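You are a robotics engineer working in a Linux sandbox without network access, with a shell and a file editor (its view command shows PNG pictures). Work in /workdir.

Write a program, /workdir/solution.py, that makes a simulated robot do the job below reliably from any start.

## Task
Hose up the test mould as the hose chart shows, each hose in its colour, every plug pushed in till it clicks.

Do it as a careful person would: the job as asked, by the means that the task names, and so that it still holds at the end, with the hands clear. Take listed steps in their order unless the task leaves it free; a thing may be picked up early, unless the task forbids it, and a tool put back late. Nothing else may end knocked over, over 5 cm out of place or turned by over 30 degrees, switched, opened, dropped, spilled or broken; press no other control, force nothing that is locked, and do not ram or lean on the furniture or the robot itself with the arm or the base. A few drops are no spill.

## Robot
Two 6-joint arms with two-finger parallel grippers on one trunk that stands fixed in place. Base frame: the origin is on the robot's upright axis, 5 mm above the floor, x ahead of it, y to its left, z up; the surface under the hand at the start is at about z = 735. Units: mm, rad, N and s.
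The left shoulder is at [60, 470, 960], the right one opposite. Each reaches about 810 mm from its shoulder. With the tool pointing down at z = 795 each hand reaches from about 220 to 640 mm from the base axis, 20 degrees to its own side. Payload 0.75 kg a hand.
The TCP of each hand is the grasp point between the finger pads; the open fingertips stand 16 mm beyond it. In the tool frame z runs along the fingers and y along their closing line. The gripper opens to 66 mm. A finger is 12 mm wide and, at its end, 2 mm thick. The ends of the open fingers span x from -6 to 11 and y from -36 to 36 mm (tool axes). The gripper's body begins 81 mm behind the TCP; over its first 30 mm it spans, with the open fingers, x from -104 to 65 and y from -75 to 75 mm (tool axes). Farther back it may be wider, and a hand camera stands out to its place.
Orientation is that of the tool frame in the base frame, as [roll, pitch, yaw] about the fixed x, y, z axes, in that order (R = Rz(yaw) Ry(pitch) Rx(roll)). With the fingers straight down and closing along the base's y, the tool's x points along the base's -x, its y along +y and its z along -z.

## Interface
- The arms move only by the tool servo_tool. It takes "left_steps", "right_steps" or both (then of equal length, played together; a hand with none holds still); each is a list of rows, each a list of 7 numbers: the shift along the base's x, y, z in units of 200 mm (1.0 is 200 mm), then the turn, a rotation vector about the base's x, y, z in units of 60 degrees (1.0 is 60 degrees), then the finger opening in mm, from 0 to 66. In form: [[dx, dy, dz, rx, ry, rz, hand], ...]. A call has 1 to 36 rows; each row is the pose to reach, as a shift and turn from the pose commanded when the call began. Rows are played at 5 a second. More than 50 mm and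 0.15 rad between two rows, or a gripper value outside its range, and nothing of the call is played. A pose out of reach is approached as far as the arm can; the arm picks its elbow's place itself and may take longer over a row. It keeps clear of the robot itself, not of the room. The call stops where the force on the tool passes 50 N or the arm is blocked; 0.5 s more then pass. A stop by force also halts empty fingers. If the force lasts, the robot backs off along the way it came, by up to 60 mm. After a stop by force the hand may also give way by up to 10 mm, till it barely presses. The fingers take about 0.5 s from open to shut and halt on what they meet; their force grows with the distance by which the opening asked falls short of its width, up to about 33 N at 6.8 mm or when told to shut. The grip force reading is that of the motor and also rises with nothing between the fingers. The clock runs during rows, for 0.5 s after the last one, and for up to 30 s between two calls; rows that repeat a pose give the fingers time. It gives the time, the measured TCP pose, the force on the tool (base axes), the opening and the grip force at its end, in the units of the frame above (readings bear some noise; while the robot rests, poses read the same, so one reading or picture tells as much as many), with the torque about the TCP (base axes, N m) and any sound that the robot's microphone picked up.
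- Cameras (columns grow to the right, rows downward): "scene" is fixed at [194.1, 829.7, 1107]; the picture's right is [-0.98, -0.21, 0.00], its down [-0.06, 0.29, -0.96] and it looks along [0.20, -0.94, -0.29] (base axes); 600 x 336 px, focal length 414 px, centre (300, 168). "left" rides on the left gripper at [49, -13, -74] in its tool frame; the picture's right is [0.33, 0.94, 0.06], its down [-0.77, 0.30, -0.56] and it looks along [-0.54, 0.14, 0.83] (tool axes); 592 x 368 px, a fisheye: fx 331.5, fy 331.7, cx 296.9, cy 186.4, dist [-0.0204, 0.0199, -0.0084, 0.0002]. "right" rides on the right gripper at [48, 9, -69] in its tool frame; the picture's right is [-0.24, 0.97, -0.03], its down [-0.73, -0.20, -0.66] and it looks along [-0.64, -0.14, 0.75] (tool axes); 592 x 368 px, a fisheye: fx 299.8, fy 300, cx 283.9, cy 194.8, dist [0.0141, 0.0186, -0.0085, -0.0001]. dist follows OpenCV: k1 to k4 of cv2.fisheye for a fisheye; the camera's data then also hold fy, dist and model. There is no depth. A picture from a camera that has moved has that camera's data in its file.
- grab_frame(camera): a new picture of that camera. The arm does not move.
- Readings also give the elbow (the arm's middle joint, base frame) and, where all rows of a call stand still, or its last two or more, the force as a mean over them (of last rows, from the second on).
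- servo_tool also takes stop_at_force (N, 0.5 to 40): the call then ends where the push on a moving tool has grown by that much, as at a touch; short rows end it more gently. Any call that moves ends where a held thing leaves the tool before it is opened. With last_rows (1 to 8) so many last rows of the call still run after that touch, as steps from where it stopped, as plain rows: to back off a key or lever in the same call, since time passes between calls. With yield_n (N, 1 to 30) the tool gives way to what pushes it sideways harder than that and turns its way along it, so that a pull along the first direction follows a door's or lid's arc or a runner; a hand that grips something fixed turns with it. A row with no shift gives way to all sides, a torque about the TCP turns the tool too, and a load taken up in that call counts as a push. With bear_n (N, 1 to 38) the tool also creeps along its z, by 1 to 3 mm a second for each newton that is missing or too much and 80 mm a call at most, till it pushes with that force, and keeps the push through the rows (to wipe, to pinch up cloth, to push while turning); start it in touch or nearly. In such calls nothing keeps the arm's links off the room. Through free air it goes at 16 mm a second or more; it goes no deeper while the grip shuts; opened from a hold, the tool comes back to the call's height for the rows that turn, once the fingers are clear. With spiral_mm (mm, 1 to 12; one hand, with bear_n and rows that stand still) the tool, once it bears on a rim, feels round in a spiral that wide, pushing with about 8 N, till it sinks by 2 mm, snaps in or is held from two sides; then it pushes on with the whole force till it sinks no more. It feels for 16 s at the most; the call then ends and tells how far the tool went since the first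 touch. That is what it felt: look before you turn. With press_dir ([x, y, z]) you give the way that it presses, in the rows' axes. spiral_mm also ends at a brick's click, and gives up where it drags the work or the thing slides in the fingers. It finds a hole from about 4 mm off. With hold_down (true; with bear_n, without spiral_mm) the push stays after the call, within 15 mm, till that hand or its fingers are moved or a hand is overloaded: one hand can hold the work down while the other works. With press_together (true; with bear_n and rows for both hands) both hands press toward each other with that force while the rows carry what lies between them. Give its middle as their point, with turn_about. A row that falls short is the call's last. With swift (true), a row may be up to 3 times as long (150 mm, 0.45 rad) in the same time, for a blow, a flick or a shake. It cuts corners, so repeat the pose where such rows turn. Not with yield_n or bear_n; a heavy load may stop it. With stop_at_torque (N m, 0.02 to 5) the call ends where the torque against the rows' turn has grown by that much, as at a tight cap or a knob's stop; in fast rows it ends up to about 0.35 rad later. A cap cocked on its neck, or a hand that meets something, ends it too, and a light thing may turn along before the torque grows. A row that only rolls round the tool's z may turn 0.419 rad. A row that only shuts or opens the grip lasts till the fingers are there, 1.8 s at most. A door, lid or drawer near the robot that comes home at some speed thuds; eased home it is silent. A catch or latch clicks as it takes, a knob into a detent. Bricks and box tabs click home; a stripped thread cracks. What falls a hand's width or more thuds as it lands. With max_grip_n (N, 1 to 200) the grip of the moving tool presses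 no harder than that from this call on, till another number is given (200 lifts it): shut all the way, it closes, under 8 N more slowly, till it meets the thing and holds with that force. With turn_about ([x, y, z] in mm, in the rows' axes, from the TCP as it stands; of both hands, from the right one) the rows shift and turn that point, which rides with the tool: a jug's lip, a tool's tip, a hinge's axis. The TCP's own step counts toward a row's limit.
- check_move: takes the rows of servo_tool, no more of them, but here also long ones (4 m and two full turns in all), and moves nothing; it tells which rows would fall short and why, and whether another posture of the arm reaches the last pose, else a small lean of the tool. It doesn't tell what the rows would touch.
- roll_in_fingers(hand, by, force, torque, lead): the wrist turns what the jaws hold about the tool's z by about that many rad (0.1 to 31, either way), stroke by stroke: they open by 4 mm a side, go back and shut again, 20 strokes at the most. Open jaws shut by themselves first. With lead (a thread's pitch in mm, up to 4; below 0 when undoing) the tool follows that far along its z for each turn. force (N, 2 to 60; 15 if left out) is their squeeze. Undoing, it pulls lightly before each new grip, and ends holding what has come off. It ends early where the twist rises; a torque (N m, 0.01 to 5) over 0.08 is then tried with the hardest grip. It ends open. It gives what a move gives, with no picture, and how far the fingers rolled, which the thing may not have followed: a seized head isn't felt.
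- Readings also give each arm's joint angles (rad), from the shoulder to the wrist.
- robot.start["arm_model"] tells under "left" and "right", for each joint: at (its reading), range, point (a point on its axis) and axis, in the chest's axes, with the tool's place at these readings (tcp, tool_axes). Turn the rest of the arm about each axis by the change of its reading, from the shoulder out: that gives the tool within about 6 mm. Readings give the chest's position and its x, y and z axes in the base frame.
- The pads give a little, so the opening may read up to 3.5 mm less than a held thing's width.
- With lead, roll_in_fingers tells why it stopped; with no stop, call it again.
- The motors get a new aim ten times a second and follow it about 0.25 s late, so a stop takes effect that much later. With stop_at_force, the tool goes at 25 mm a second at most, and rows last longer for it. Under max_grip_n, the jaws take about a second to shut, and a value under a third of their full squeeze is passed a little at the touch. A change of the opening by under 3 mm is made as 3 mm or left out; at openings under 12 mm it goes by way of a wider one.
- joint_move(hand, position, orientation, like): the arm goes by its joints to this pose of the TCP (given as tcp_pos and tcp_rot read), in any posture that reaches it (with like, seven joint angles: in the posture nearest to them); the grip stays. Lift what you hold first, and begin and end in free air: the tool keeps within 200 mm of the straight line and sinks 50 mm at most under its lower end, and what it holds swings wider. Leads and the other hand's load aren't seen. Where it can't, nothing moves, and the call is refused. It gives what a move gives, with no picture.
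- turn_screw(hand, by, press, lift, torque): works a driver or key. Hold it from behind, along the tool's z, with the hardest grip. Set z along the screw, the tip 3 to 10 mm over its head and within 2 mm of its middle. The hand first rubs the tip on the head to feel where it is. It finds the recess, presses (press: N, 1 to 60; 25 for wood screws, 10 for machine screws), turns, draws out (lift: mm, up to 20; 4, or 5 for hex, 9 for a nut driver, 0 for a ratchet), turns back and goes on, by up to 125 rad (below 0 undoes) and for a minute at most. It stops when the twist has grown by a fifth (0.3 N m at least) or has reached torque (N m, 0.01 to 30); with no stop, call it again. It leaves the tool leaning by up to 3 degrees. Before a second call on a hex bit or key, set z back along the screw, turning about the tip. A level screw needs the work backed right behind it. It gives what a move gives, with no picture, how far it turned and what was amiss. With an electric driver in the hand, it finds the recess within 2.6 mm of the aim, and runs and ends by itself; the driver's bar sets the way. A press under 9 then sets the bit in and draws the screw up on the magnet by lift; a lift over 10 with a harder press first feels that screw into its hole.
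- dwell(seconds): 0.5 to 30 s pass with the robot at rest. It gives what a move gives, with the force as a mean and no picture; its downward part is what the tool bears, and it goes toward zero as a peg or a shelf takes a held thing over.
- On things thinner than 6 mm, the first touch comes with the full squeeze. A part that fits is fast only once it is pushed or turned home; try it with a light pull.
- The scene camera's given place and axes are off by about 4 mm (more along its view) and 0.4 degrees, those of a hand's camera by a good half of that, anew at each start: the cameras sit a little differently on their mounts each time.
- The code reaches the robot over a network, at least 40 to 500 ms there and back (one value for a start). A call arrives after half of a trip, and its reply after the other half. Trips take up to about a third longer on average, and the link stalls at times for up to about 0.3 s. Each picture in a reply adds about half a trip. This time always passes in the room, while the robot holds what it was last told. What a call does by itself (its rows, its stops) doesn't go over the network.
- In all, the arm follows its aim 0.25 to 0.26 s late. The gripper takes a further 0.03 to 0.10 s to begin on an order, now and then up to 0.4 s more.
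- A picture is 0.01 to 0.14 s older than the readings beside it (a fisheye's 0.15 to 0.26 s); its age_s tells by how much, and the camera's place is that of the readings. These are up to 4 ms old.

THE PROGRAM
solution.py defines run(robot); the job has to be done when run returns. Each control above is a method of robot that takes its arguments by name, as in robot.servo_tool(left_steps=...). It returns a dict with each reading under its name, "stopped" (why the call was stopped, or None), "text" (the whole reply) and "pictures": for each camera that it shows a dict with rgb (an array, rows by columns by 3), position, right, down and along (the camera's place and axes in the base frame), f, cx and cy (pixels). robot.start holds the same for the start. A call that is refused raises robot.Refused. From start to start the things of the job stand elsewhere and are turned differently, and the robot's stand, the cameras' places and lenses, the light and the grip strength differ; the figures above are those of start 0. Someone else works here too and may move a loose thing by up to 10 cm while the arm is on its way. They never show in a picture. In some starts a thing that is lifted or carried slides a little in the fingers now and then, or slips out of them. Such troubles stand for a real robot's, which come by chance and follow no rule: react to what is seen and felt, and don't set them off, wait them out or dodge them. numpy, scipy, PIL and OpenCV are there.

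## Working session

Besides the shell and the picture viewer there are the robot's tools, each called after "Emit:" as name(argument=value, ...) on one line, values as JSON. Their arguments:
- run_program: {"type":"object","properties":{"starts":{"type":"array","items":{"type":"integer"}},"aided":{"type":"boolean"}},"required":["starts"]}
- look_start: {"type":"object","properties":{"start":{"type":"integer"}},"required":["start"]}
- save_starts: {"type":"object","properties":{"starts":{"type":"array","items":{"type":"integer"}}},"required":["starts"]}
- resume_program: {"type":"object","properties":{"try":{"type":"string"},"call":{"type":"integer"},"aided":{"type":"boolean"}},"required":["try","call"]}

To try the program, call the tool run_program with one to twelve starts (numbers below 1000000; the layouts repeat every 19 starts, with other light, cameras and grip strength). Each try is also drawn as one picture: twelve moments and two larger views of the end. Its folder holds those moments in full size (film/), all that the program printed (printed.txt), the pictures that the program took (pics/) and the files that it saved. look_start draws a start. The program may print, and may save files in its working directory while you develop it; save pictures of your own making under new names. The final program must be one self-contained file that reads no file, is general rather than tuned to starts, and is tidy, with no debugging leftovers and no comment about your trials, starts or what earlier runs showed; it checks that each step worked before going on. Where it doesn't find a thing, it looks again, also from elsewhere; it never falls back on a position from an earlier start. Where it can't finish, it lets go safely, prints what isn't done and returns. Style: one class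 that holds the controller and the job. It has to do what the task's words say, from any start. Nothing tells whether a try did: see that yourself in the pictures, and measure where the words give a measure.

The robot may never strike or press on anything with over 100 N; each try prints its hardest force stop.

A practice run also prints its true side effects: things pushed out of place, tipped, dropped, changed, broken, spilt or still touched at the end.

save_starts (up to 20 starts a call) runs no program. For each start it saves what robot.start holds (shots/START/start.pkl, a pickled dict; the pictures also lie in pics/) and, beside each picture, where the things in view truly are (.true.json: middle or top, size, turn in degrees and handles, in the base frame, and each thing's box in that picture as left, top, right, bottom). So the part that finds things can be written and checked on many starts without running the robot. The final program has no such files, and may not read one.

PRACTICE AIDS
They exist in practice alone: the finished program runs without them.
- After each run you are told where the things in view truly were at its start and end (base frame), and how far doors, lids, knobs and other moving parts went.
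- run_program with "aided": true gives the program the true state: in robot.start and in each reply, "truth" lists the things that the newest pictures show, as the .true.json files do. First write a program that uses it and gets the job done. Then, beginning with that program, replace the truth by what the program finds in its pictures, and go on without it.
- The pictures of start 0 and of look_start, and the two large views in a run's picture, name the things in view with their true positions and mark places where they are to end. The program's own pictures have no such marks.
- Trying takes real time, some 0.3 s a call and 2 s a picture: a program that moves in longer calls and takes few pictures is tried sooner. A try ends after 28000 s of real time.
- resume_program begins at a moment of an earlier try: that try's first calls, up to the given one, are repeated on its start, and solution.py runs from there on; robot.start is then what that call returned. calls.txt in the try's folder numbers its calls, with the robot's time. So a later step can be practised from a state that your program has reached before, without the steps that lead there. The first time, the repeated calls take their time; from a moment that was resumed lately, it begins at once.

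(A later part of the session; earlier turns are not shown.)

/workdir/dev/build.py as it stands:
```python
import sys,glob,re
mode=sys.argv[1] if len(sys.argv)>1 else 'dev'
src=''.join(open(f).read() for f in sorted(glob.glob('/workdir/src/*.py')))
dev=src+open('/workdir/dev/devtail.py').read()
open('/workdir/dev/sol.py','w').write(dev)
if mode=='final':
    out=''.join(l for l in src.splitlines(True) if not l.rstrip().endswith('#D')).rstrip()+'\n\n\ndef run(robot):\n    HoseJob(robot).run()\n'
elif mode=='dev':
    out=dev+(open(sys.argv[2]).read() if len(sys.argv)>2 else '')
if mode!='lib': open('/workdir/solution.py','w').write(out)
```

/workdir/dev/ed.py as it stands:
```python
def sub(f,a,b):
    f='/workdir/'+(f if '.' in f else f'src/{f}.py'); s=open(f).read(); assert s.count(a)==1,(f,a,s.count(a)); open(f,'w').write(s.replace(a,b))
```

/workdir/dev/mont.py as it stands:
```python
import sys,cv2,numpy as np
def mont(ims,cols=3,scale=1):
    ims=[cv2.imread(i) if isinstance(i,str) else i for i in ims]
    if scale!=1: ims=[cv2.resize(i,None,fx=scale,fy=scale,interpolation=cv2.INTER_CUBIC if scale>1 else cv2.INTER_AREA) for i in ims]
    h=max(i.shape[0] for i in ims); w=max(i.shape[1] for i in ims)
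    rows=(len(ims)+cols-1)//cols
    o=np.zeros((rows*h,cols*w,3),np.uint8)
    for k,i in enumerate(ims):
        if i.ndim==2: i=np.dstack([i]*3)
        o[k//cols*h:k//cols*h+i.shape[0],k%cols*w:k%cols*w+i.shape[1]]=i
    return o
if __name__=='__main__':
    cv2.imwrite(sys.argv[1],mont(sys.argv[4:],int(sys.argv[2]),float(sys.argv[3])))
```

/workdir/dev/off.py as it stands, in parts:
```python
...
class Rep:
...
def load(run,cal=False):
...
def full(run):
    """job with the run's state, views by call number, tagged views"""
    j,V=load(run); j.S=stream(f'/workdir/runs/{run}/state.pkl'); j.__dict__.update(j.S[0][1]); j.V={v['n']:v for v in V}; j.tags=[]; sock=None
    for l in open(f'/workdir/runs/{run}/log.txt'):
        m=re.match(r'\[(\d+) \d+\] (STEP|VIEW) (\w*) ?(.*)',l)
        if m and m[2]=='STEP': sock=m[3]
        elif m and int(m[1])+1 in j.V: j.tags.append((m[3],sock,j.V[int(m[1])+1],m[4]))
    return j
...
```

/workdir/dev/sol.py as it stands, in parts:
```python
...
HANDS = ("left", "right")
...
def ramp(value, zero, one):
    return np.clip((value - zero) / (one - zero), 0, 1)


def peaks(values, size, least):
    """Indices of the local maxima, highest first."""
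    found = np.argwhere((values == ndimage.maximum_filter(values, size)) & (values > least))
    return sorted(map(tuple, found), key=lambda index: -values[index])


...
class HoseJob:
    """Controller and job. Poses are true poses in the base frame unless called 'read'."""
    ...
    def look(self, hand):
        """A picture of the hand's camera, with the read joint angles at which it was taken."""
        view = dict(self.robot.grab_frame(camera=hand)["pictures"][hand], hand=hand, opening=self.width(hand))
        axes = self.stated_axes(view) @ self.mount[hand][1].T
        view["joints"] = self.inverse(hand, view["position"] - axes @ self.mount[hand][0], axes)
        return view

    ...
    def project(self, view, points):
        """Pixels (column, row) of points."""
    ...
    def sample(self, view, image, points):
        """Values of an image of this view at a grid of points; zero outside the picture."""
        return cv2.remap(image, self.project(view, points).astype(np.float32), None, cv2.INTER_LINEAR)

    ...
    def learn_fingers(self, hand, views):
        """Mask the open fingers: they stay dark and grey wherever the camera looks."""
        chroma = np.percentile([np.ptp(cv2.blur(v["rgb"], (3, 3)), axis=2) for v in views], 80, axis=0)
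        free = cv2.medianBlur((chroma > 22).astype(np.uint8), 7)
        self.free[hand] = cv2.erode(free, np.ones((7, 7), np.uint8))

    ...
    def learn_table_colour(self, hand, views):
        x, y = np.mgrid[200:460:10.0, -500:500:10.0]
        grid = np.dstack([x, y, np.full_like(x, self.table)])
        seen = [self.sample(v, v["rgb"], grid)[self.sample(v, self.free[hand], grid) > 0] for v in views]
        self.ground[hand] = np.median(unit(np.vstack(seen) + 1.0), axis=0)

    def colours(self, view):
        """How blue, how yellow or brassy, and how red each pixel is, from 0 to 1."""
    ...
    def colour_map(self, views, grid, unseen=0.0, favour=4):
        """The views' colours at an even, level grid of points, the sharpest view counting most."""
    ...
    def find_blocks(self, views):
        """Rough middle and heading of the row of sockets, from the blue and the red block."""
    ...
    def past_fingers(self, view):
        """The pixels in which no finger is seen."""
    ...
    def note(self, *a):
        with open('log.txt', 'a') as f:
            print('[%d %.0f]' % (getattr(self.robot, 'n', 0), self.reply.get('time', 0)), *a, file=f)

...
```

View /workdir/w/a.png

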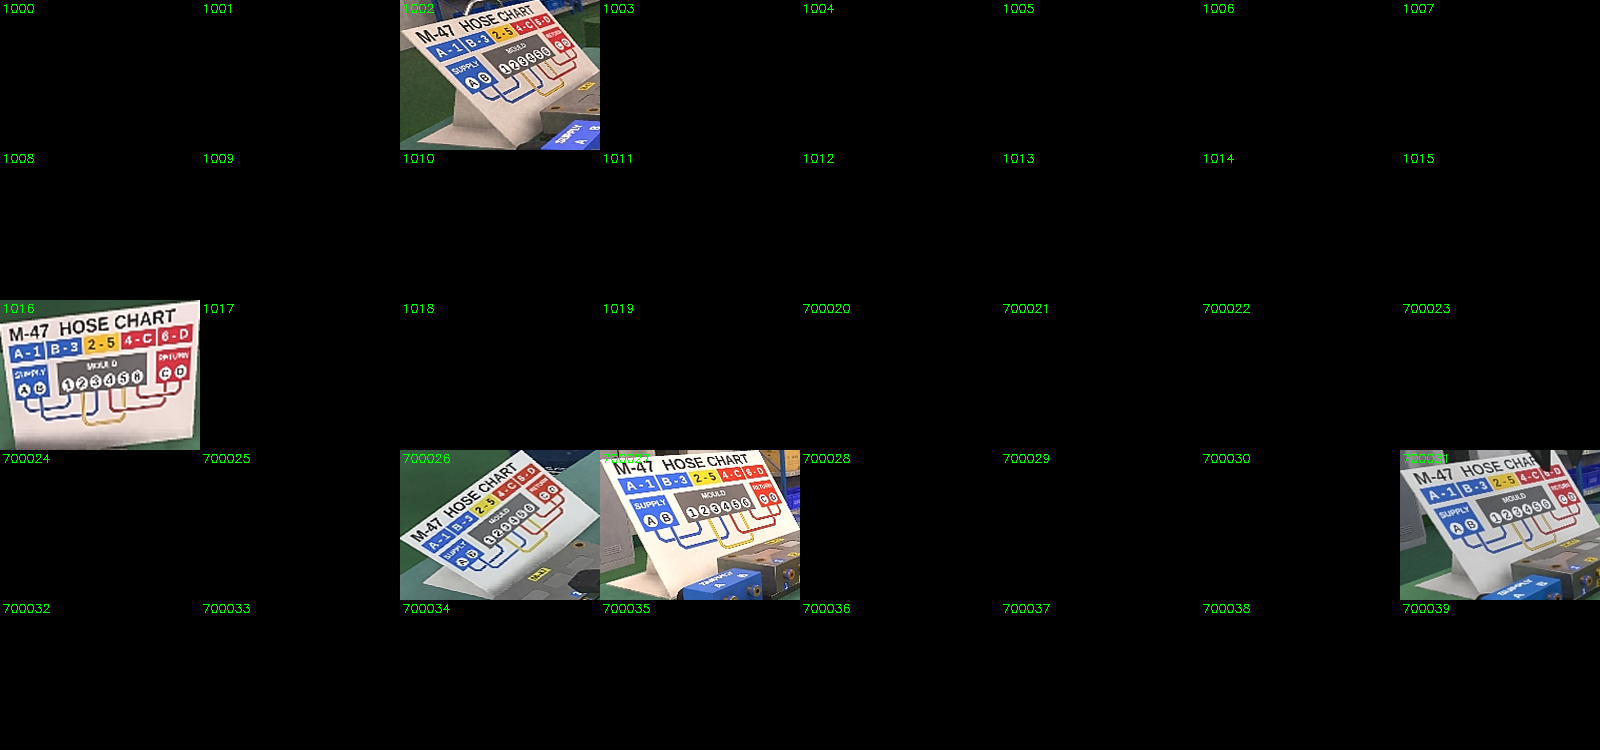

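View /workdir/w/b.png

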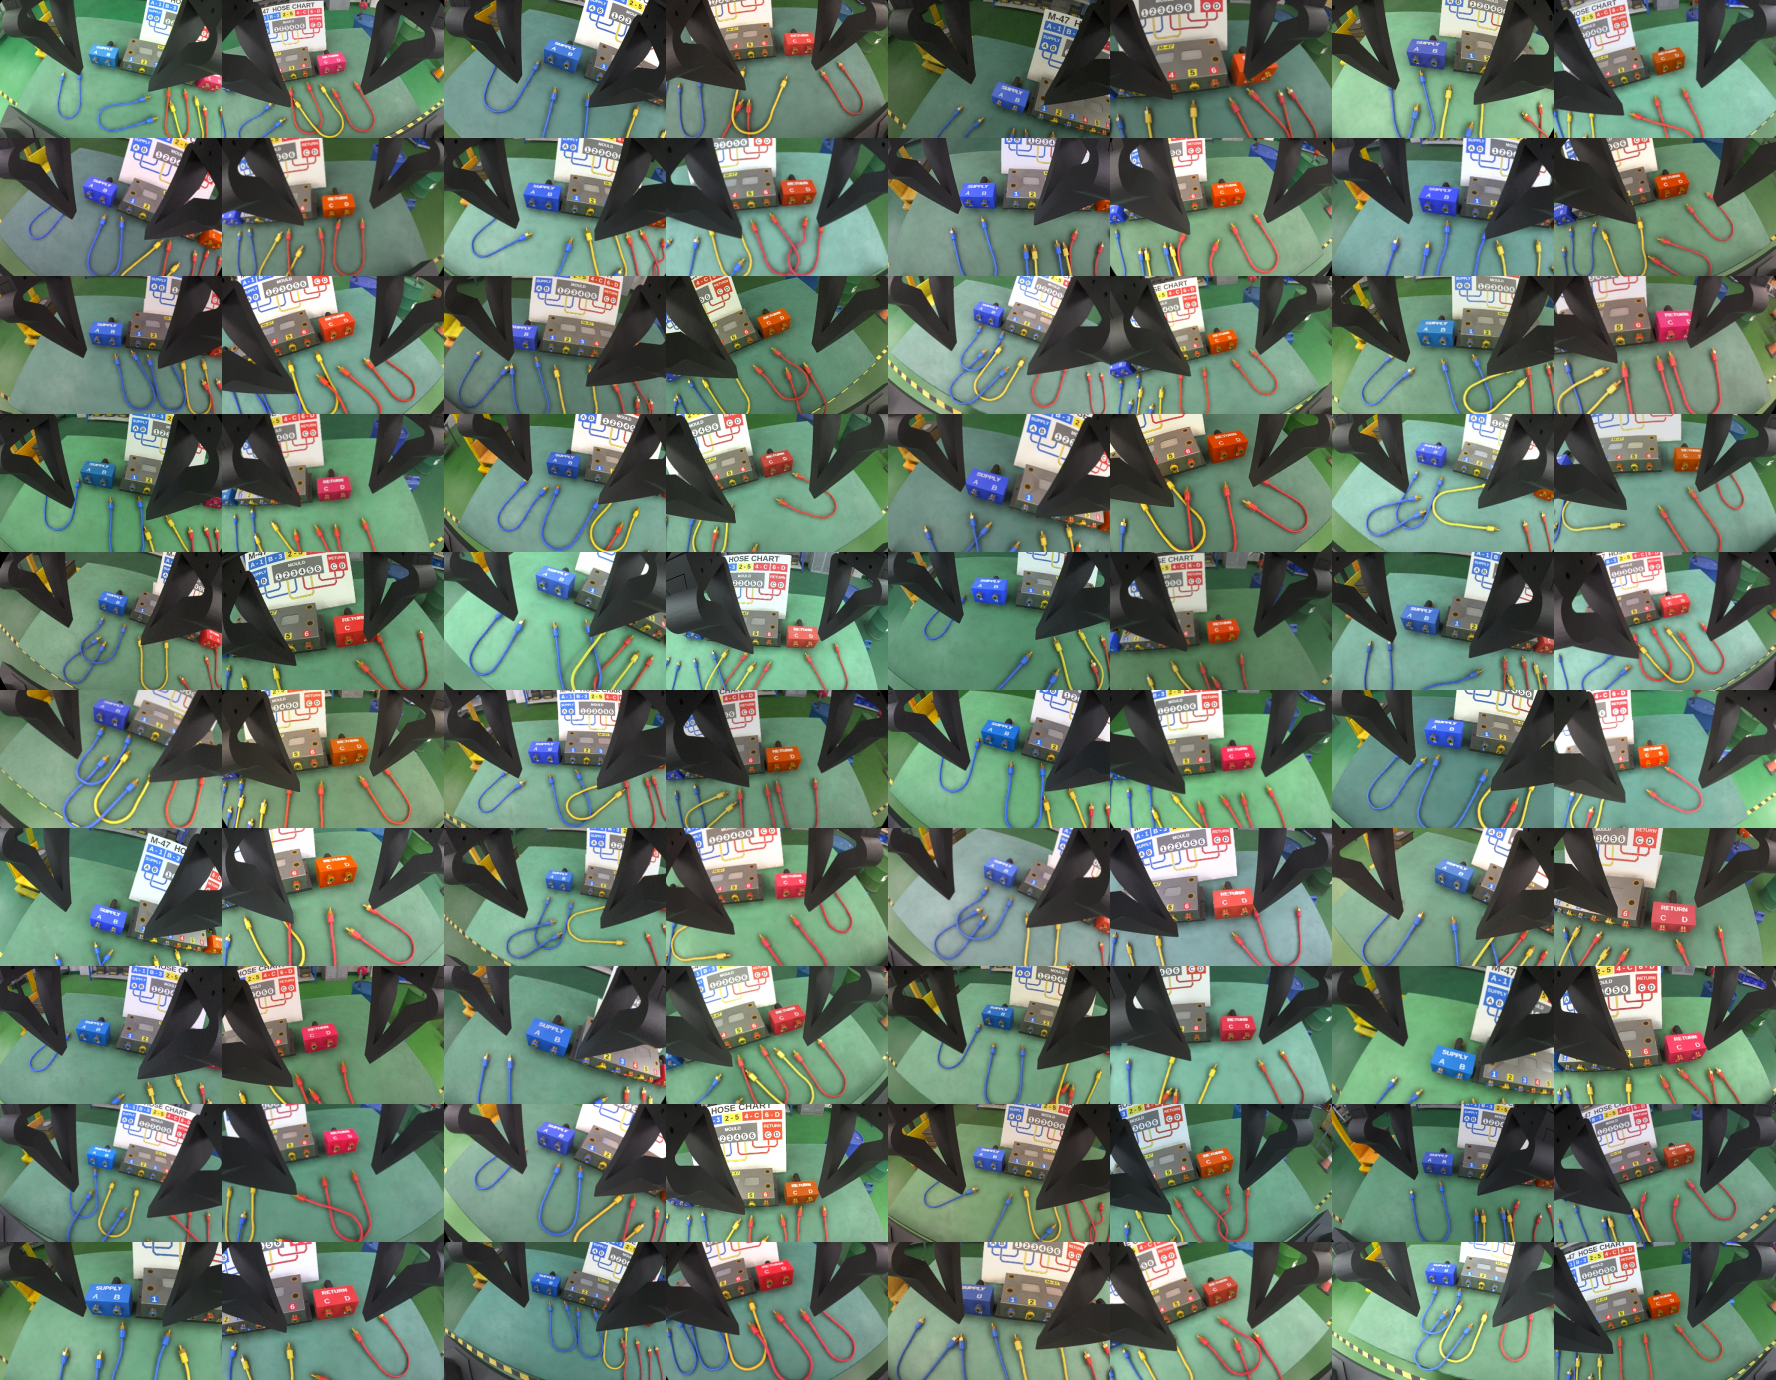

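```bash
cd /workdir
cat > dev/t42.py <<'E'
from off import *
import json
S=sorted(int(os.path.basename(p)) for p in glob.glob('shots/*'))
def start(s):
    R=Rep(); R.start=pickle.load(open(f'shots/{s}/start.pkl','rb')); j=HoseJob(R); j.note=lambda *a:None; V={}
    for h in HANDS:
        R.grab_frame=lambda camera:R.start; V[h]=j.look(h); J=json.load(open(f'shots/{s}/pics/000_{h}.true.json')); V[h]['truth']=J if isinstance(J,list) else J['things']
    return j,V
if __name__=='__main__':
  rows=[]
  for s in S:
    j,V=start(s)
    for h,v in V.items():
        v['opening']=60; m=j.past_fingers(v); v['opening']=66
        g=v['rgb']@[-.5,1,0]
        j.free[h]=(cv2.erode(m,np.ones((41,41),np.uint8)))
        x,y=np.mgrid[200:460:10.0,-500:500:10.0]; grid=np.dstack([x,y,x*0+742]); t=j.sample(v,v['rgb'],grid)[j.sample(v,j.free[h],grid)>0]
        f=v['rgb'][cv2.dilate(m,np.ones((21,21),np.uint8))==0]
        rows.append((np.ptp(np.median(t,0)),s,h,np.median(t,0),np.median(f,0),np.percentile(np.ptp(t,axis=1),[20,80])))
  rows.sort(key=lambda r:r[0])
  for r in rows[:14]+rows[-3:]: print(*r)
  rows.sort(key=lambda r:-np.ptp(r[4]))
  for r in rows[:5]: print(*r)
E
python3 dev/t42.py
```

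```text
18.0 1004 left [109. 127. 126.] [45. 41. 43.] [17. 23.]
20.0 1011 right [130. 149. 129.] [50. 45. 44.] [19. 27.]
21.0 700026 left [142. 163. 158.] [48. 45. 44.] [19. 28.]
22.0 1004 right [104. 126. 111.] [44. 43. 41.] [22. 27.]
25.0 12 right [150. 175. 158.] [48. 43. 42.] [23. 33.]
25.0 1001 right [110. 135. 120.] [46. 43. 39.] [22. 29.]
25.0 1006 left [111. 136. 123.] [47. 45. 48.] [23. 29.]
26.0 700038 left [136. 162. 137.] [49. 46. 42.] [24. 31.]
27.0 1009 left [ 95. 122. 109.] [41. 40. 37.] [24. 31.]
27.5 10 left [103.5 131.  121. ] [40. 38. 38.] [28. 40.]
28.0 9 left [110. 138. 125.] [46. 46. 45.] [27. 34.]
28.0 9 right [100. 128. 115.] [41. 40. 41.] [25. 32.]
28.0 1002 left [68. 96. 83.] [29. 30. 26.] [23. 32.]
28.0 1008 left [109. 137. 125.] [38. 35. 34.] [25. 32.]
64.0 700022 right [124. 188. 135.] [45. 48. 45.] [59. 70.]
67.0 1017 right [129. 196. 155.] [48. 53. 51.] [59. 72.]
80.0 7 left [ 82. 162. 137.] [36. 47. 49.] [71. 86.]
80.0 7 left [ 82. 162. 137.] [36. 47. 49.] [71. 86.]
38.0 700020 right [126. 156. 118.] [52. 50. 43.] [34. 40.]
29.0 1014 right [112. 141. 117.] [47. 46. 39.] [28. 35.]
34.0 700027 left [127. 161. 132.] [55. 50. 47.] [32. 51.]
35.0 13 right [101. 136. 112.] [46. 44. 38.] [32. 39.]
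```

```bash
cd /workdir && cat > dev/t43.py <<'E'
from t42 import *
A=[];B=[]
for s in S:
    j,V=start(s)
    for h,v in V.items():
        v['opening']=60; m=j.past_fingers(v); v['opening']=66
        j.free[h]=(cv2.erode(m,np.ones((41,41),np.uint8))); j.learn_table_colour(h,[v]); j.colours(v)
        rgb=cv2.GaussianBlur(v["rgb"].astype(np.float32), (0, 0), 0.6) + 6
        viv=np.float32(np.ptp(rgb,axis=2)/rgb.max(2)>0.45)
        for L,(x0,x1,z,k) in ((A,(200,400,745,1)),(B,(420,700,790,9))):
            x,y=np.mgrid[x0:x1:1.0,-450:450:1.0]; grid=np.dstack([x,y,x*0+z]); w=j.sample(v,cv2.erode(viv,np.ones((k,k))),grid)>.9
            hue=cv2.remap(v['hue'],j.project(v,grid).astype(np.float32),None,cv2.INTER_NEAREST)[w]
            c=np.histogram(hue,np.arange(-60,301))[0]; L.append(np.sqrt(c/max(c.max(),30)))
im=cv2.resize(np.vstack([A,np.ones((1,360)),B])*255,None,fx=4,fy=4,interpolation=cv2.INTER_NEAREST).astype(np.uint8); im=cv2.cvtColor(im,cv2.COLOR_GRAY2BGR)
for hh in (-30,-18,8,14,55,75,195,210,265,285): cv2.line(im,((hh+60)*4,0),((hh+60)*4,2000),(0,0,255)); cv2.putText(im,str(hh),((hh+60)*4,12),0,.4,(0,255,0))
cv2.imwrite('w/a.png',im)
E
python3 dev/t43.py
```

```text
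(no output)
```

View /workdir/w/a.png

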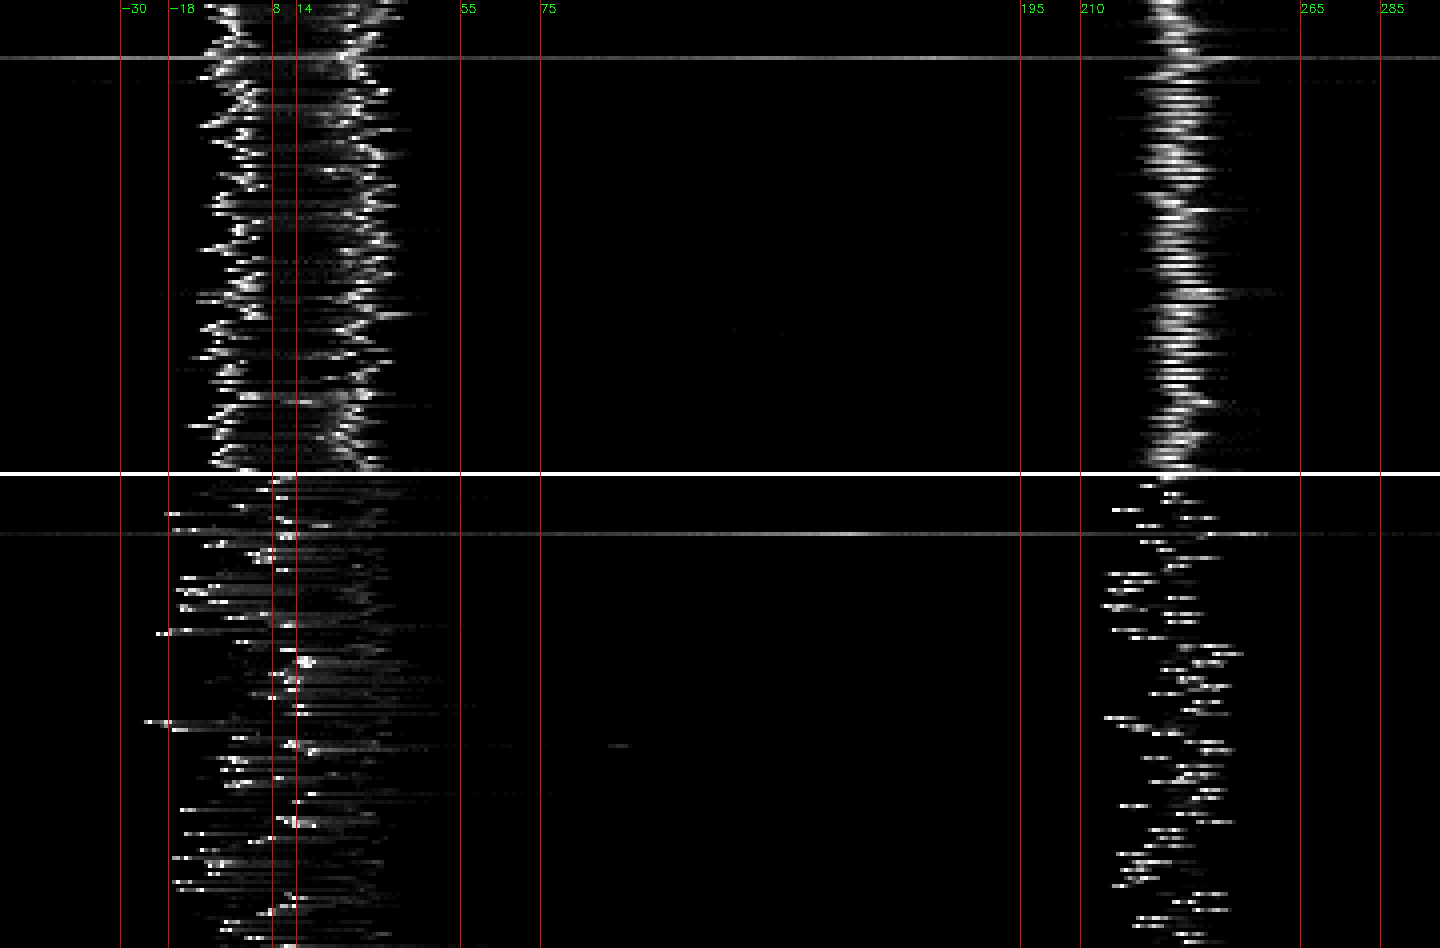

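```bash
cd /workdir && python3 - <<'E'
import sys; sys.path.insert(0,'dev')
from ed import sub
sub('50_row','red = ramp(hue, -30, -18)','red = ramp(hue, -42, -28)')
sub('50_row','''        """Rough middle and heading of the row of sockets, from the blue and the red block."""''','''        """Rough middle and heading of the row of sockets, from the blue block and the reddish one."""''')
sub('50_row','''        filled = cv2.blur(self.colour_map(views, grid), (19, 13))
        best, found = 0.8, None
        for a, b in itertools.product(peaks(filled[..., 0], 21, 0.3), peaks(filled[..., 2], 21, 0.3)):
            span = grid[a] - grid[b]
            heading, score = np.arctan2(-span[0], span[1]), filled[a][0] + filled[b][2]
''','''        blue, yellow, red = cv2.split(cv2.blur(self.colour_map(views, grid), (19, 13)))
        warm, best, found = yellow + red, 0.8, None
        for a, b in itertools.product(peaks(blue, 21, 0.3), peaks(warm, 21, 0.3)):
            span = grid[a] - grid[b]
            heading, score = np.arctan2(-span[0], span[1]), blue[a] + warm[b]
            self.note('blocks', grid[a], grid[b], round(blue[a], 2), round(warm[b], 2))  #D
''')
sub('40_calib','''        chroma = np.percentile([np.ptp(cv2.blur(v["rgb"], (3, 3)), axis=2) for v in views], 80, axis=0)
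        free = cv2.medianBlur((chroma > 22).astype(np.uint8), 7)
''','''        pictures = np.array([cv2.blur(view["rgb"], (3, 3)) for view in views])
        chroma, green = np.percentile([np.ptp(pictures, axis=3), pictures[..., 1]], 80, axis=1)
        free = cv2.medianBlur(np.uint8(chroma / np.percentile(chroma, 65) + 0.5 * green / np.percentile(green, 65) > 0.9), 7)
''')
E
python3 dev/build.py lib; cat > dev/t44.py <<'E'
from off import *
ims=[]
for run in sys.argv[1:]:
    j,V=load(run); V=V[:30]
    for h in HANDS:
        own=[v for v in V if v['hand']==h]
        j.learn_fingers(h,own[:5]); j.learn_table_colour(h,own[:5]); a=j.free[h]
        old=cv2.erode(cv2.medianBlur(np.uint8(np.percentile([np.ptp(cv2.blur(v["rgb"], (3, 3)), axis=2) for v in own], 80, axis=0)>22),7),np.ones((7,7)))
        j.learn_fingers(h,own); ims.append(cv2.resize(np.dstack([old,a,j.free[h]])[::-1,::-1]*255,(222,138)))
    j.note=lambda *a:print('  ',*a); print(run); j.find_blocks(V[:10])
while len(ims)%6: ims.append(ims[0]*0)
cv2.imwrite('w/a.png',np.vstack([np.hstack(ims[k:k+6]) for k in range(0,len(ims),6)]))
E
python3 dev/t44.py $(ls runs | grep -E '^01[56]') | grep -v '^  blocks.* 0\.[0-4][0-9]*\( \|$\)'
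```

```text
015_start13
   blocks [610.  190.  789.5] [635.  600.  789.5] 0.87 1.0
   blocks [610.  190.  789.5] [ 535.  -315.   789.5] 0.87 0.99
   blocks [610.  190.  789.5] [ 550.  -140.   789.5] 0.87 0.53
   blocks [610.  190.  789.5] [685.  -80.  789.5] 0.87 0.3
015_start5
   blocks [560.  185.  789.5] [600.  615.  789.5] 0.87 1.0
   blocks [560.  185.  789.5] [690.  615.  789.5] 0.87 0.98
   blocks [560.  185.  789.5] [ 540.  -340.   789.5] 0.87 0.95
   blocks [560.  185.  789.5] [ 540.  -185.   789.5] 0.87 0.45
   blocks [560.  185.  789.5] [ 380.  -285.   789.5] 0.87 0.4
   blocks [560.  185.  789.5] [ 380.  -155.   789.5] 0.87 0.3
015_start8
   blocks [605.  245.  789.5] [ 520.  -265.   789.5] 0.93 0.95
   blocks [605.  245.  789.5] [580.  615.  789.5] 0.93 0.56
   blocks [ 640.  -620.   789.5] [ 520.  -265.   789.5] 0.72 0.95
   blocks [ 640.  -620.   789.5] [580.  615.  789.5] 0.72 0.56
   blocks [380.  270.  789.5] [ 520.  -265.   789.5] 0.31 0.95
   blocks [380.  270.  789.5] [580.  615.  789.5] 0.31 0.56
015_start9
   blocks [610.  225.  789.5] [ 505.  -285.   789.5] 0.9 0.98
   blocks [610.  225.  789.5] [ 525.  -125.   789.5] 0.9 0.35
   blocks [610.  225.  789.5] [620.  520.  789.5] 0.9 0.33
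   blocks [610.  225.  789.5] [620.  525.  789.5] 0.9 0.33
   blocks [610.  225.  789.5] [620.  530.  789.5] 0.9 0.33
   blocks [385.  245.  789.5] [ 505.  -285.   789.5] 0.33 0.98
   blocks [385.  245.  789.5] [ 525.  -125.   789.5] 0.33 0.35
   blocks [385.  245.  789.5] [620.  520.  789.5] 0.33 0.33
   blocks [385.  245.  789.5] [620.  525.  789.5] 0.33 0.33
   blocks [385.  245.  789.5] [620.  530.  789.5] 0.33 0.33
016_start19
   blocks [540.  210.  789.5] [575.  610.  789.5] 0.88 1.0
   blocks [540.  210.  789.5] [ 550.  -275.   789.5] 0.88 0.99
016_start21
   blocks [495.  270.  789.5] [ 590.  -280.   789.5] 0.92 0.97
   blocks [495.  270.  789.5] [795.    0.  789.5] 0.92 0.47
   blocks [495.  270.  789.5] [440.  595.  789.5] 0.92 0.39
   blocks [495.  270.  789.5] [550.  -65.  789.5] 0.92 0.36
016_start22
   blocks [630.  215.  789.5] [ 570.  -285.   789.5] 0.94 0.98
   blocks [630.  215.  789.5] [600.  605.  789.5] 0.94 0.75
016_start25
   blocks [595.  170.  789.5] [575.  615.  789.5] 0.93 1.0
   blocks [595.  170.  789.5] [ 625.  -335.   789.5] 0.93 1.0
   blocks [595.  170.  789.5] [ 620.  -175.   789.5] 0.93 0.37
016_start26
   blocks [520.  350.  789.5] [ 555.  -135.   789.5] 0.83 0.97
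   blocks [520.  350.  789.5] [540.   45.  789.5] 0.83 0.52
   blocks [ 535.  -605.   789.5] [ 555.  -135.   789.5] 0.46 0.97
   blocks [ 535.  -605.   789.5] [540.   45.  789.5] 0.46 0.52
016_start29
   blocks [600.   95.  789.5] [ 485.  -375.   789.5] 0.91 0.96
   blocks [600.   95.  789.5] [600.  615.  789.5] 0.91 0.79
   blocks [600.   95.  789.5] [655.  510.  789.5] 0.91 0.77
   blocks [600.   95.  789.5] [ 380.  -205.   789.5] 0.91 0.41
   blocks [600.   95.  789.5] [ 515.  -240.   789.5] 0.91 0.37
016_start30
   blocks [575.  165.  789.5] [ 555.  -310.   789.5] 0.87 0.95
   blocks [575.  165.  789.5] [545.  615.  789.5] 0.87 0.93
   blocks [575.  165.  789.5] [635.  535.  789.5] 0.87 0.7
   blocks [575.  165.  789.5] [ 550.  -140.   789.5] 0.87 0.38
   blocks [ 745.  -620.   789.5] [ 555.  -310.   789.5] 0.65 0.95
   blocks [ 745.  -620.   789.5] [545.  615.  789.5] 0.65 0.93
   blocks [ 745.  -620.   789.5] [635.  535.  789.5] 0.65 0.7
   blocks [ 745.  -620.   789.5] [ 550.  -140.   789.5] 0.65 0.38
016_start34
   blocks [555.  255.  789.5] [ 575.  -245.   789.5] 0.86 0.97
   blocks [555.  255.  789.5] [565.  -50.  789.5] 0.86 0.44
```

View /workdir/w/a.png

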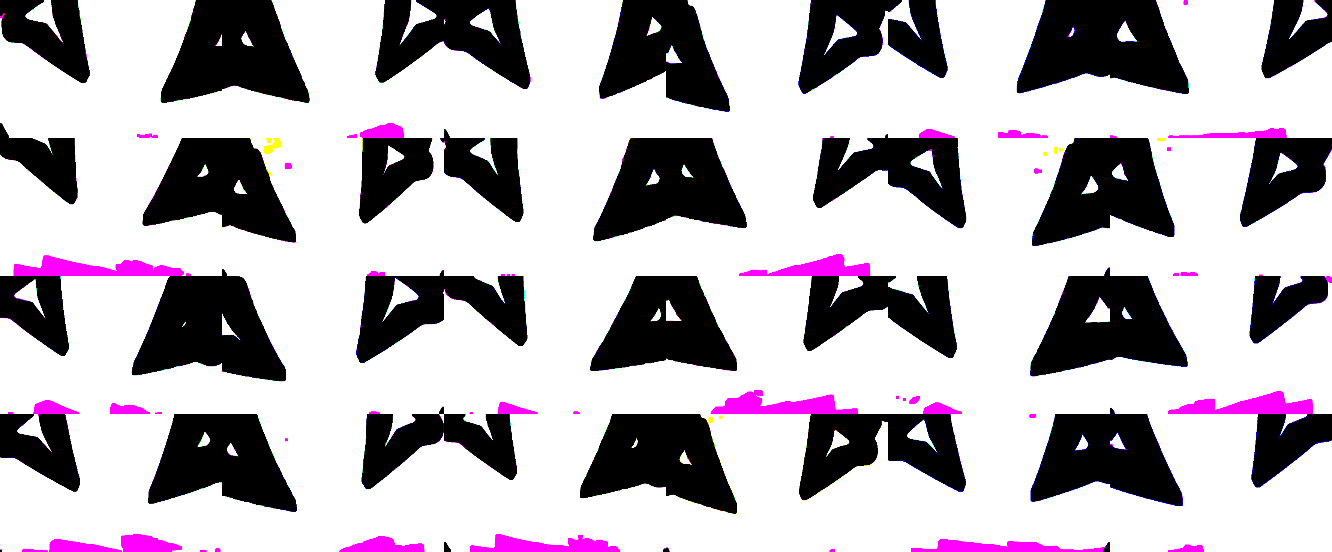

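```bash
cd /workdir && python3 dev/lg.py 016_start26 | cut -c1-600
```

```text
== 016_start26
  ok 84:2/23 132:6/23 177:D/27 228:3/23
277  B L 15 [416 331 743] 44 | sight [1 -0 1] [-1 -0] 8 0.44 | down [-1.7 -0.6 -0.9] [-9 2 13] 29 side 0 0 | grip 16.7 0.965 [1.8 0 8.3] 15.2 | !LEFT284 | lost 0.0 [-0.1 -1.6 1]
  ok 307:B/23
353  1 L 15 [405 384 743] 54 | sight [1 0 0] [0 0] 7 0.43 | down [-0.2 -1.7 -1.1] [-11 2 19] 30 side 0 0 | grip 16.9 0.965 [2.1 0 8] 15.0 | in 16.7 [1.1 0.6 1.5] [-0.3 -4.8] 0.52 | in 16.7 [-0 -0 0] [-0.3 -0.1] 0.53 | pushed False 15 [1.2 3.5 -0.3] | in 16.7 [-0.1 -0 0.1] [-0.2 -0] 0.52 | pushed False 15 [1.4 -1.2 -2] | in 16.7 [-0 0 0.5] [-0.3 -0.9] 0.53 | pushed True 31 [15.7 0.9 0.5]
  ok 431:A/27 478:4/23 529:C/23
577 SHIFT 5 L [500 64 748] [351 65 745] | down [-2.1 0.5 -0.4] [-7 9 9] 26 side -20 10 | hose grip 3.6 | hose drag [-113 -41 0] | !50N593 | !50N595 | !50N597 | !50N599
610 AGAIN  | !blk611 | !50N613 | !50N615 | !50N617 | !50N619
630 SHIFT 5 L [457 184 735] [429 287 745] | down [1.4 -1.4 4.2] [-4 2 17] 21 side -15 15 | hose grip 3.6 | hose drag [-120 0 0] | !LEFT639
661 SHIFT 5 L [410 253 750] [375 228 745] | down [-1.1 -0 -1.6] [-5 4 8] 26 side 0 -5 | hose grip 3.2 | hose drag [-21 -118 0]
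  ok 692:5/19
742 END 123456ABCD
```

```bash
cd /workdir && awk -F'[][ ]' '$2>=555 && $2<=662' runs/016_start26/log.txt | grep -v trim | cut -c1-330; cat dev/t31.py; python3 - <<'E'
import sys; sys.path.insert(0,'dev')
from off import *
j=full('016_start26'); N=[n for n in j.V if 556<n<632]; print(N)
N=N[:3]+N[10:19]+N[20:23]
ims=[j.V[n]['rgb'][::-1,::-1,::-1].copy() for n in N]
for n,im in zip(N,ims): cv2.putText(im,str(n),(5,30),0,1,(255,255,255),2)
cv2.imwrite('w/a.png',cv2.resize(np.vstack([np.hstack(ims[k:k+3]) for k in range(0,15,3)]),None,fx=.8,fy=.8,interpolation=cv2.INTER_AREA))
E
```

```text
[577 1301] done [('A1', 14.1), ('B3', 13.1), ('4C', 11.1), ('6D', 11.5)] {'A': 0.91, 'B': 0.91, '1': 0.88, '2': 1.0, '3': 0.95, '4': 1.0, '5': 0.3, '6': 1.0, 'C': 1.0, 'D': 1.0}
[577 1301] pairs margin 9.3 [(9.1, ('2', array([484., 201., 782.]), 6, 1.0), ('', array([500.,  64., 748.]), 6, 1.25))]
[577 1301] plan [('5', 'l', 25, 20.7, 2.97)]
[577 1301] SHIFT 5 left [500.  64. 748.] [351.  65. 745.]
[586 1327] down [-2.1  0.5 -0.4] [-7.  9.  9.] 26 side -20 10
[587 1329] hose grip 3.6
[587 1329] hose drag [-113.  -41.    0.]
[593]   >> ['stops so far: 1, the hardest at 50 N', 'stopped in row 4 (left hand): the force on the tool passed its limit at 50 N (the readings are from after the stop); the commanded pose is now the measured one']
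[595]   >> ['stops so far: 2, the hardest at 50 N', 'stopped in row 6 (left hand): the force on the tool passed its limit at 50 N (the readings are from after the stop); the commanded pose is now the measured one']
[597]   >> ['stops so far: 3, the hardest at 50 N', 'stopped in row 5 (left hand): the force on the tool passed its limit at 50 N (the readings are from after the stop); the commanded pose is now the measured one']
[599]   >> ['stops so far: 4, the hardest at 50 N', 'stopped in row 4 (left hand): the force on the tool passed its limit at 50 N (the readings are from after the stop); the commanded pose is now the measured one']
[601]   >> ['stops so far: 4, the hardest at 50 N']
[603]   >> ['stops so far: 4, the hardest at 50 N']
[605]   >> ['stops so far: 4, the hardest at 50 N']
[607]   >> ['stops so far: 4, the hardest at 50 N']
[609]   >> ['stops so far: 4, the hardest at 50 N']
[610 1370] done [('A1', 15.7), ('B3', 29.1), ('4C', 10.7), ('6D', 10.6)] {'A': 0.95, 'B': 0.9, '1': 0.88, '2': 1.0, '3': 0.95, '4': 1.0, '5': 0.0, '6': 1.0, 'C': 1.0, 'D': 1.0}
[610 1370] pairs margin 9.8 [(42.2, ('2', array([484., 201., 782.]), 6, 1.0), ('', array([358., 561., 761.]), 101, -0.3))]
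[610 1370] AGAIN
[611]   >> ['stops so far: 5, the hardest at 50 N', 'stopped in row 12 (left hand): the arm was blocked; the commanded pose is now the measured one']
[613]   >> ['stops so far: 6, the hardest at 53 N', 'stopped in row 5 (left hand): the force on the tool passed its limit at 53 N (the readings are from after the stop); the commanded pose is now the measured one']
[615]   >> ['stops so far: 7, the hardest at 53 N', 'stopped in row 4 (left hand): the force on the tool passed its limit at 50 N (the readings are from after the stop); the commanded pose is now the measured one']
[617]   >> ['stops so far: 8, the hardest at 53 N', 'stopped in row 5 (left hand): the force on the tool passed its limit at 50 N (the readings are from after the stop); the commanded pose is now the measured one']
[619]   >> ['stops so far: 9, the hardest at 53 N', 'stopped in row 4 (left hand): the force on the tool passed its limit at 50 N (the readings are from after the stop); the commanded pose is now the measured one']
[621]   >> ['stops so far: 9, the hardest at 53 N']
[623]   >> ['stops so far: 9, the hardest at 53 N']
[625]   >> ['stops so far: 9, the hardest at 53 N']
[627]   >> ['stops so far: 9, the hardest at 53 N']
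[629]   >> ['stops so far: 9, the hardest at 53 N']
[630 1407] done [('A1', 19.6), ('B3', 33.1), ('4C', 10.9), ('6D', 10.4)] {'A': 0.96, 'B': 0.9, '1': 0.88, '2': 1.0, '3': 0.95, '4': 1.0, '5': 0.0, '6': 1.0, 'C': 1.0, 'D': 1.0}
[630 1407] pairs margin 15.8 [(36.2, ('2', array([484., 201., 782.]), 6, 1.0), ('', array([457., 184., 735.]), -73, -0.3))]
[630 1407] plan [('5', 'l', 15, 18.6, 7.19)]
[630 1407] SHIFT 5 left [457. 184. 735.] [429. 287. 745.]
[631]   >> ['stops so far: 9, the hardest at 53 N']
[632]   >> ['stops so far: 9, the hardest at 53 N']
[633]   >> ['stops so far: 9, the hardest at 53 N']
[634]   >> ['stops so far: 9, the hardest at 53 N']
[635]   >> ['stops so far: 9, the hardest at 53 N']
[636]   >> ['stops so far: 9, the hardest at 53 N']
[636 1430] down [ 1.4 -1.4  4.2] [-4.  2. 17.] 21 side -15 15
[637]   >> ['stops so far: 9, the hardest at 53 N']
[638]   >> ['stops so far: 9, the hardest at 53 N']
[638 1433] hose grip 3.6
[638 1433] hose drag [-120.    0.    0.]
[639]   >> ['stops so far: 9, the hardest at 53 N', 'stopped in row 10 (left hand): the held thing left the tool; the commanded pose is now the measured one']
[640]   >> ['stops so far: 9, the hardest at 53 N']
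[641]   >> ['stops so far: 9, the hardest at 53 N']
[642]   >> ['stops so far: 9, the hardest at 53 N']
[644]   >> ['stops so far: 9, the hardest at 53 N']
[646]   >> ['stops so far: 9, the hardest at 53 N']
[648]   >> ['stops so far: 9, the hardest at 53 N']
[650]   >> ['stops so far: 9, the hardest at 53 N']
[652]   >> ['stops so far: 9, the hardest at 53 N']
[654]   >> ['stops so far: 9, the hardest at 53 N']
[656]   >> ['stops so far: 9, the hardest at 53 N']
[658]   >> ['stops so far: 9, the hardest at 53 N']
[660]   >> ['stops so far: 9, the hardest at 53 N']
[661 1479] done [('A1', 15.7), ('B3', 13.7), ('4C', 10.4), ('6D', 11.6)] {'A': 0.92, 'B': 0.9, '1': 0.9, '2': 1.0, '3': 0.94, '4': 1.0, '5': 0.0, '6': 1.0, 'C': 1.0, 'D': 1.0}
[661 1479] pairs margin 2.6 [(19.4, ('', array([410., 253., 750.]), 38, 0.8), ('2', array([484., 201., 782.]), 6, 1.0))]
[661 1479] plan [('5', 'l', 20, 0.1, 6.44)]
[661 1479] SHIFT 5 left [410. 253. 750.] [375. 228. 745.]
[662]   >> ['stops so far: 9, the hardest at 53 N']
"""draw surveys: t31.py name...  (RUN_startS_n or just n for the same run); N=1: no tracing"""
from sv import *
from multiprocessing import Pool
def one(name):
    j,V=get(name); j.note=lambda *a:print('  ',*a) if a[0]=='pairs' and os.environ.get('V') else 0; j.hoses=[]
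    if not os.environ.get('N'): j.find_hoses(V)
    m=j.row_frame()[0]; im,px=top(j,V,m[:2]-[330,440],m[:2]+[70,440],z=22,res=1.2)
    for h in j.hoses:
        for p in h.course[::2]: cv2.circle(im,px(p),1,(255,255,255) if p[2]<j.table+18 else (0,0,0),-1)
        for e in h.ends: cv2.circle(im,px(e.place),4,(255,255,255))
    for p in j.P:
        if not p.socket: cv2.circle(im,px(p.place),22,(255,0,255))
    cv2.putText(im,name,(5,325),0,.6,(255,255,255)); return im
N=[]
for a in sys.argv[1:]: N.append(a if '_' in a else N[-1].rsplit('_',1)[0]+'_'+a)
cv2.imwrite('w/a.png',mont(Pool(2).map(one,N),2))
[559, 561, 563, 565, 567, 569, 571, 573, 575, 577, 592, 594, 596, 598, 600, 602, 604, 606, 608, 610, 612, 614, 616, 618, 620, 622, 624, 626, 628, 630]
```

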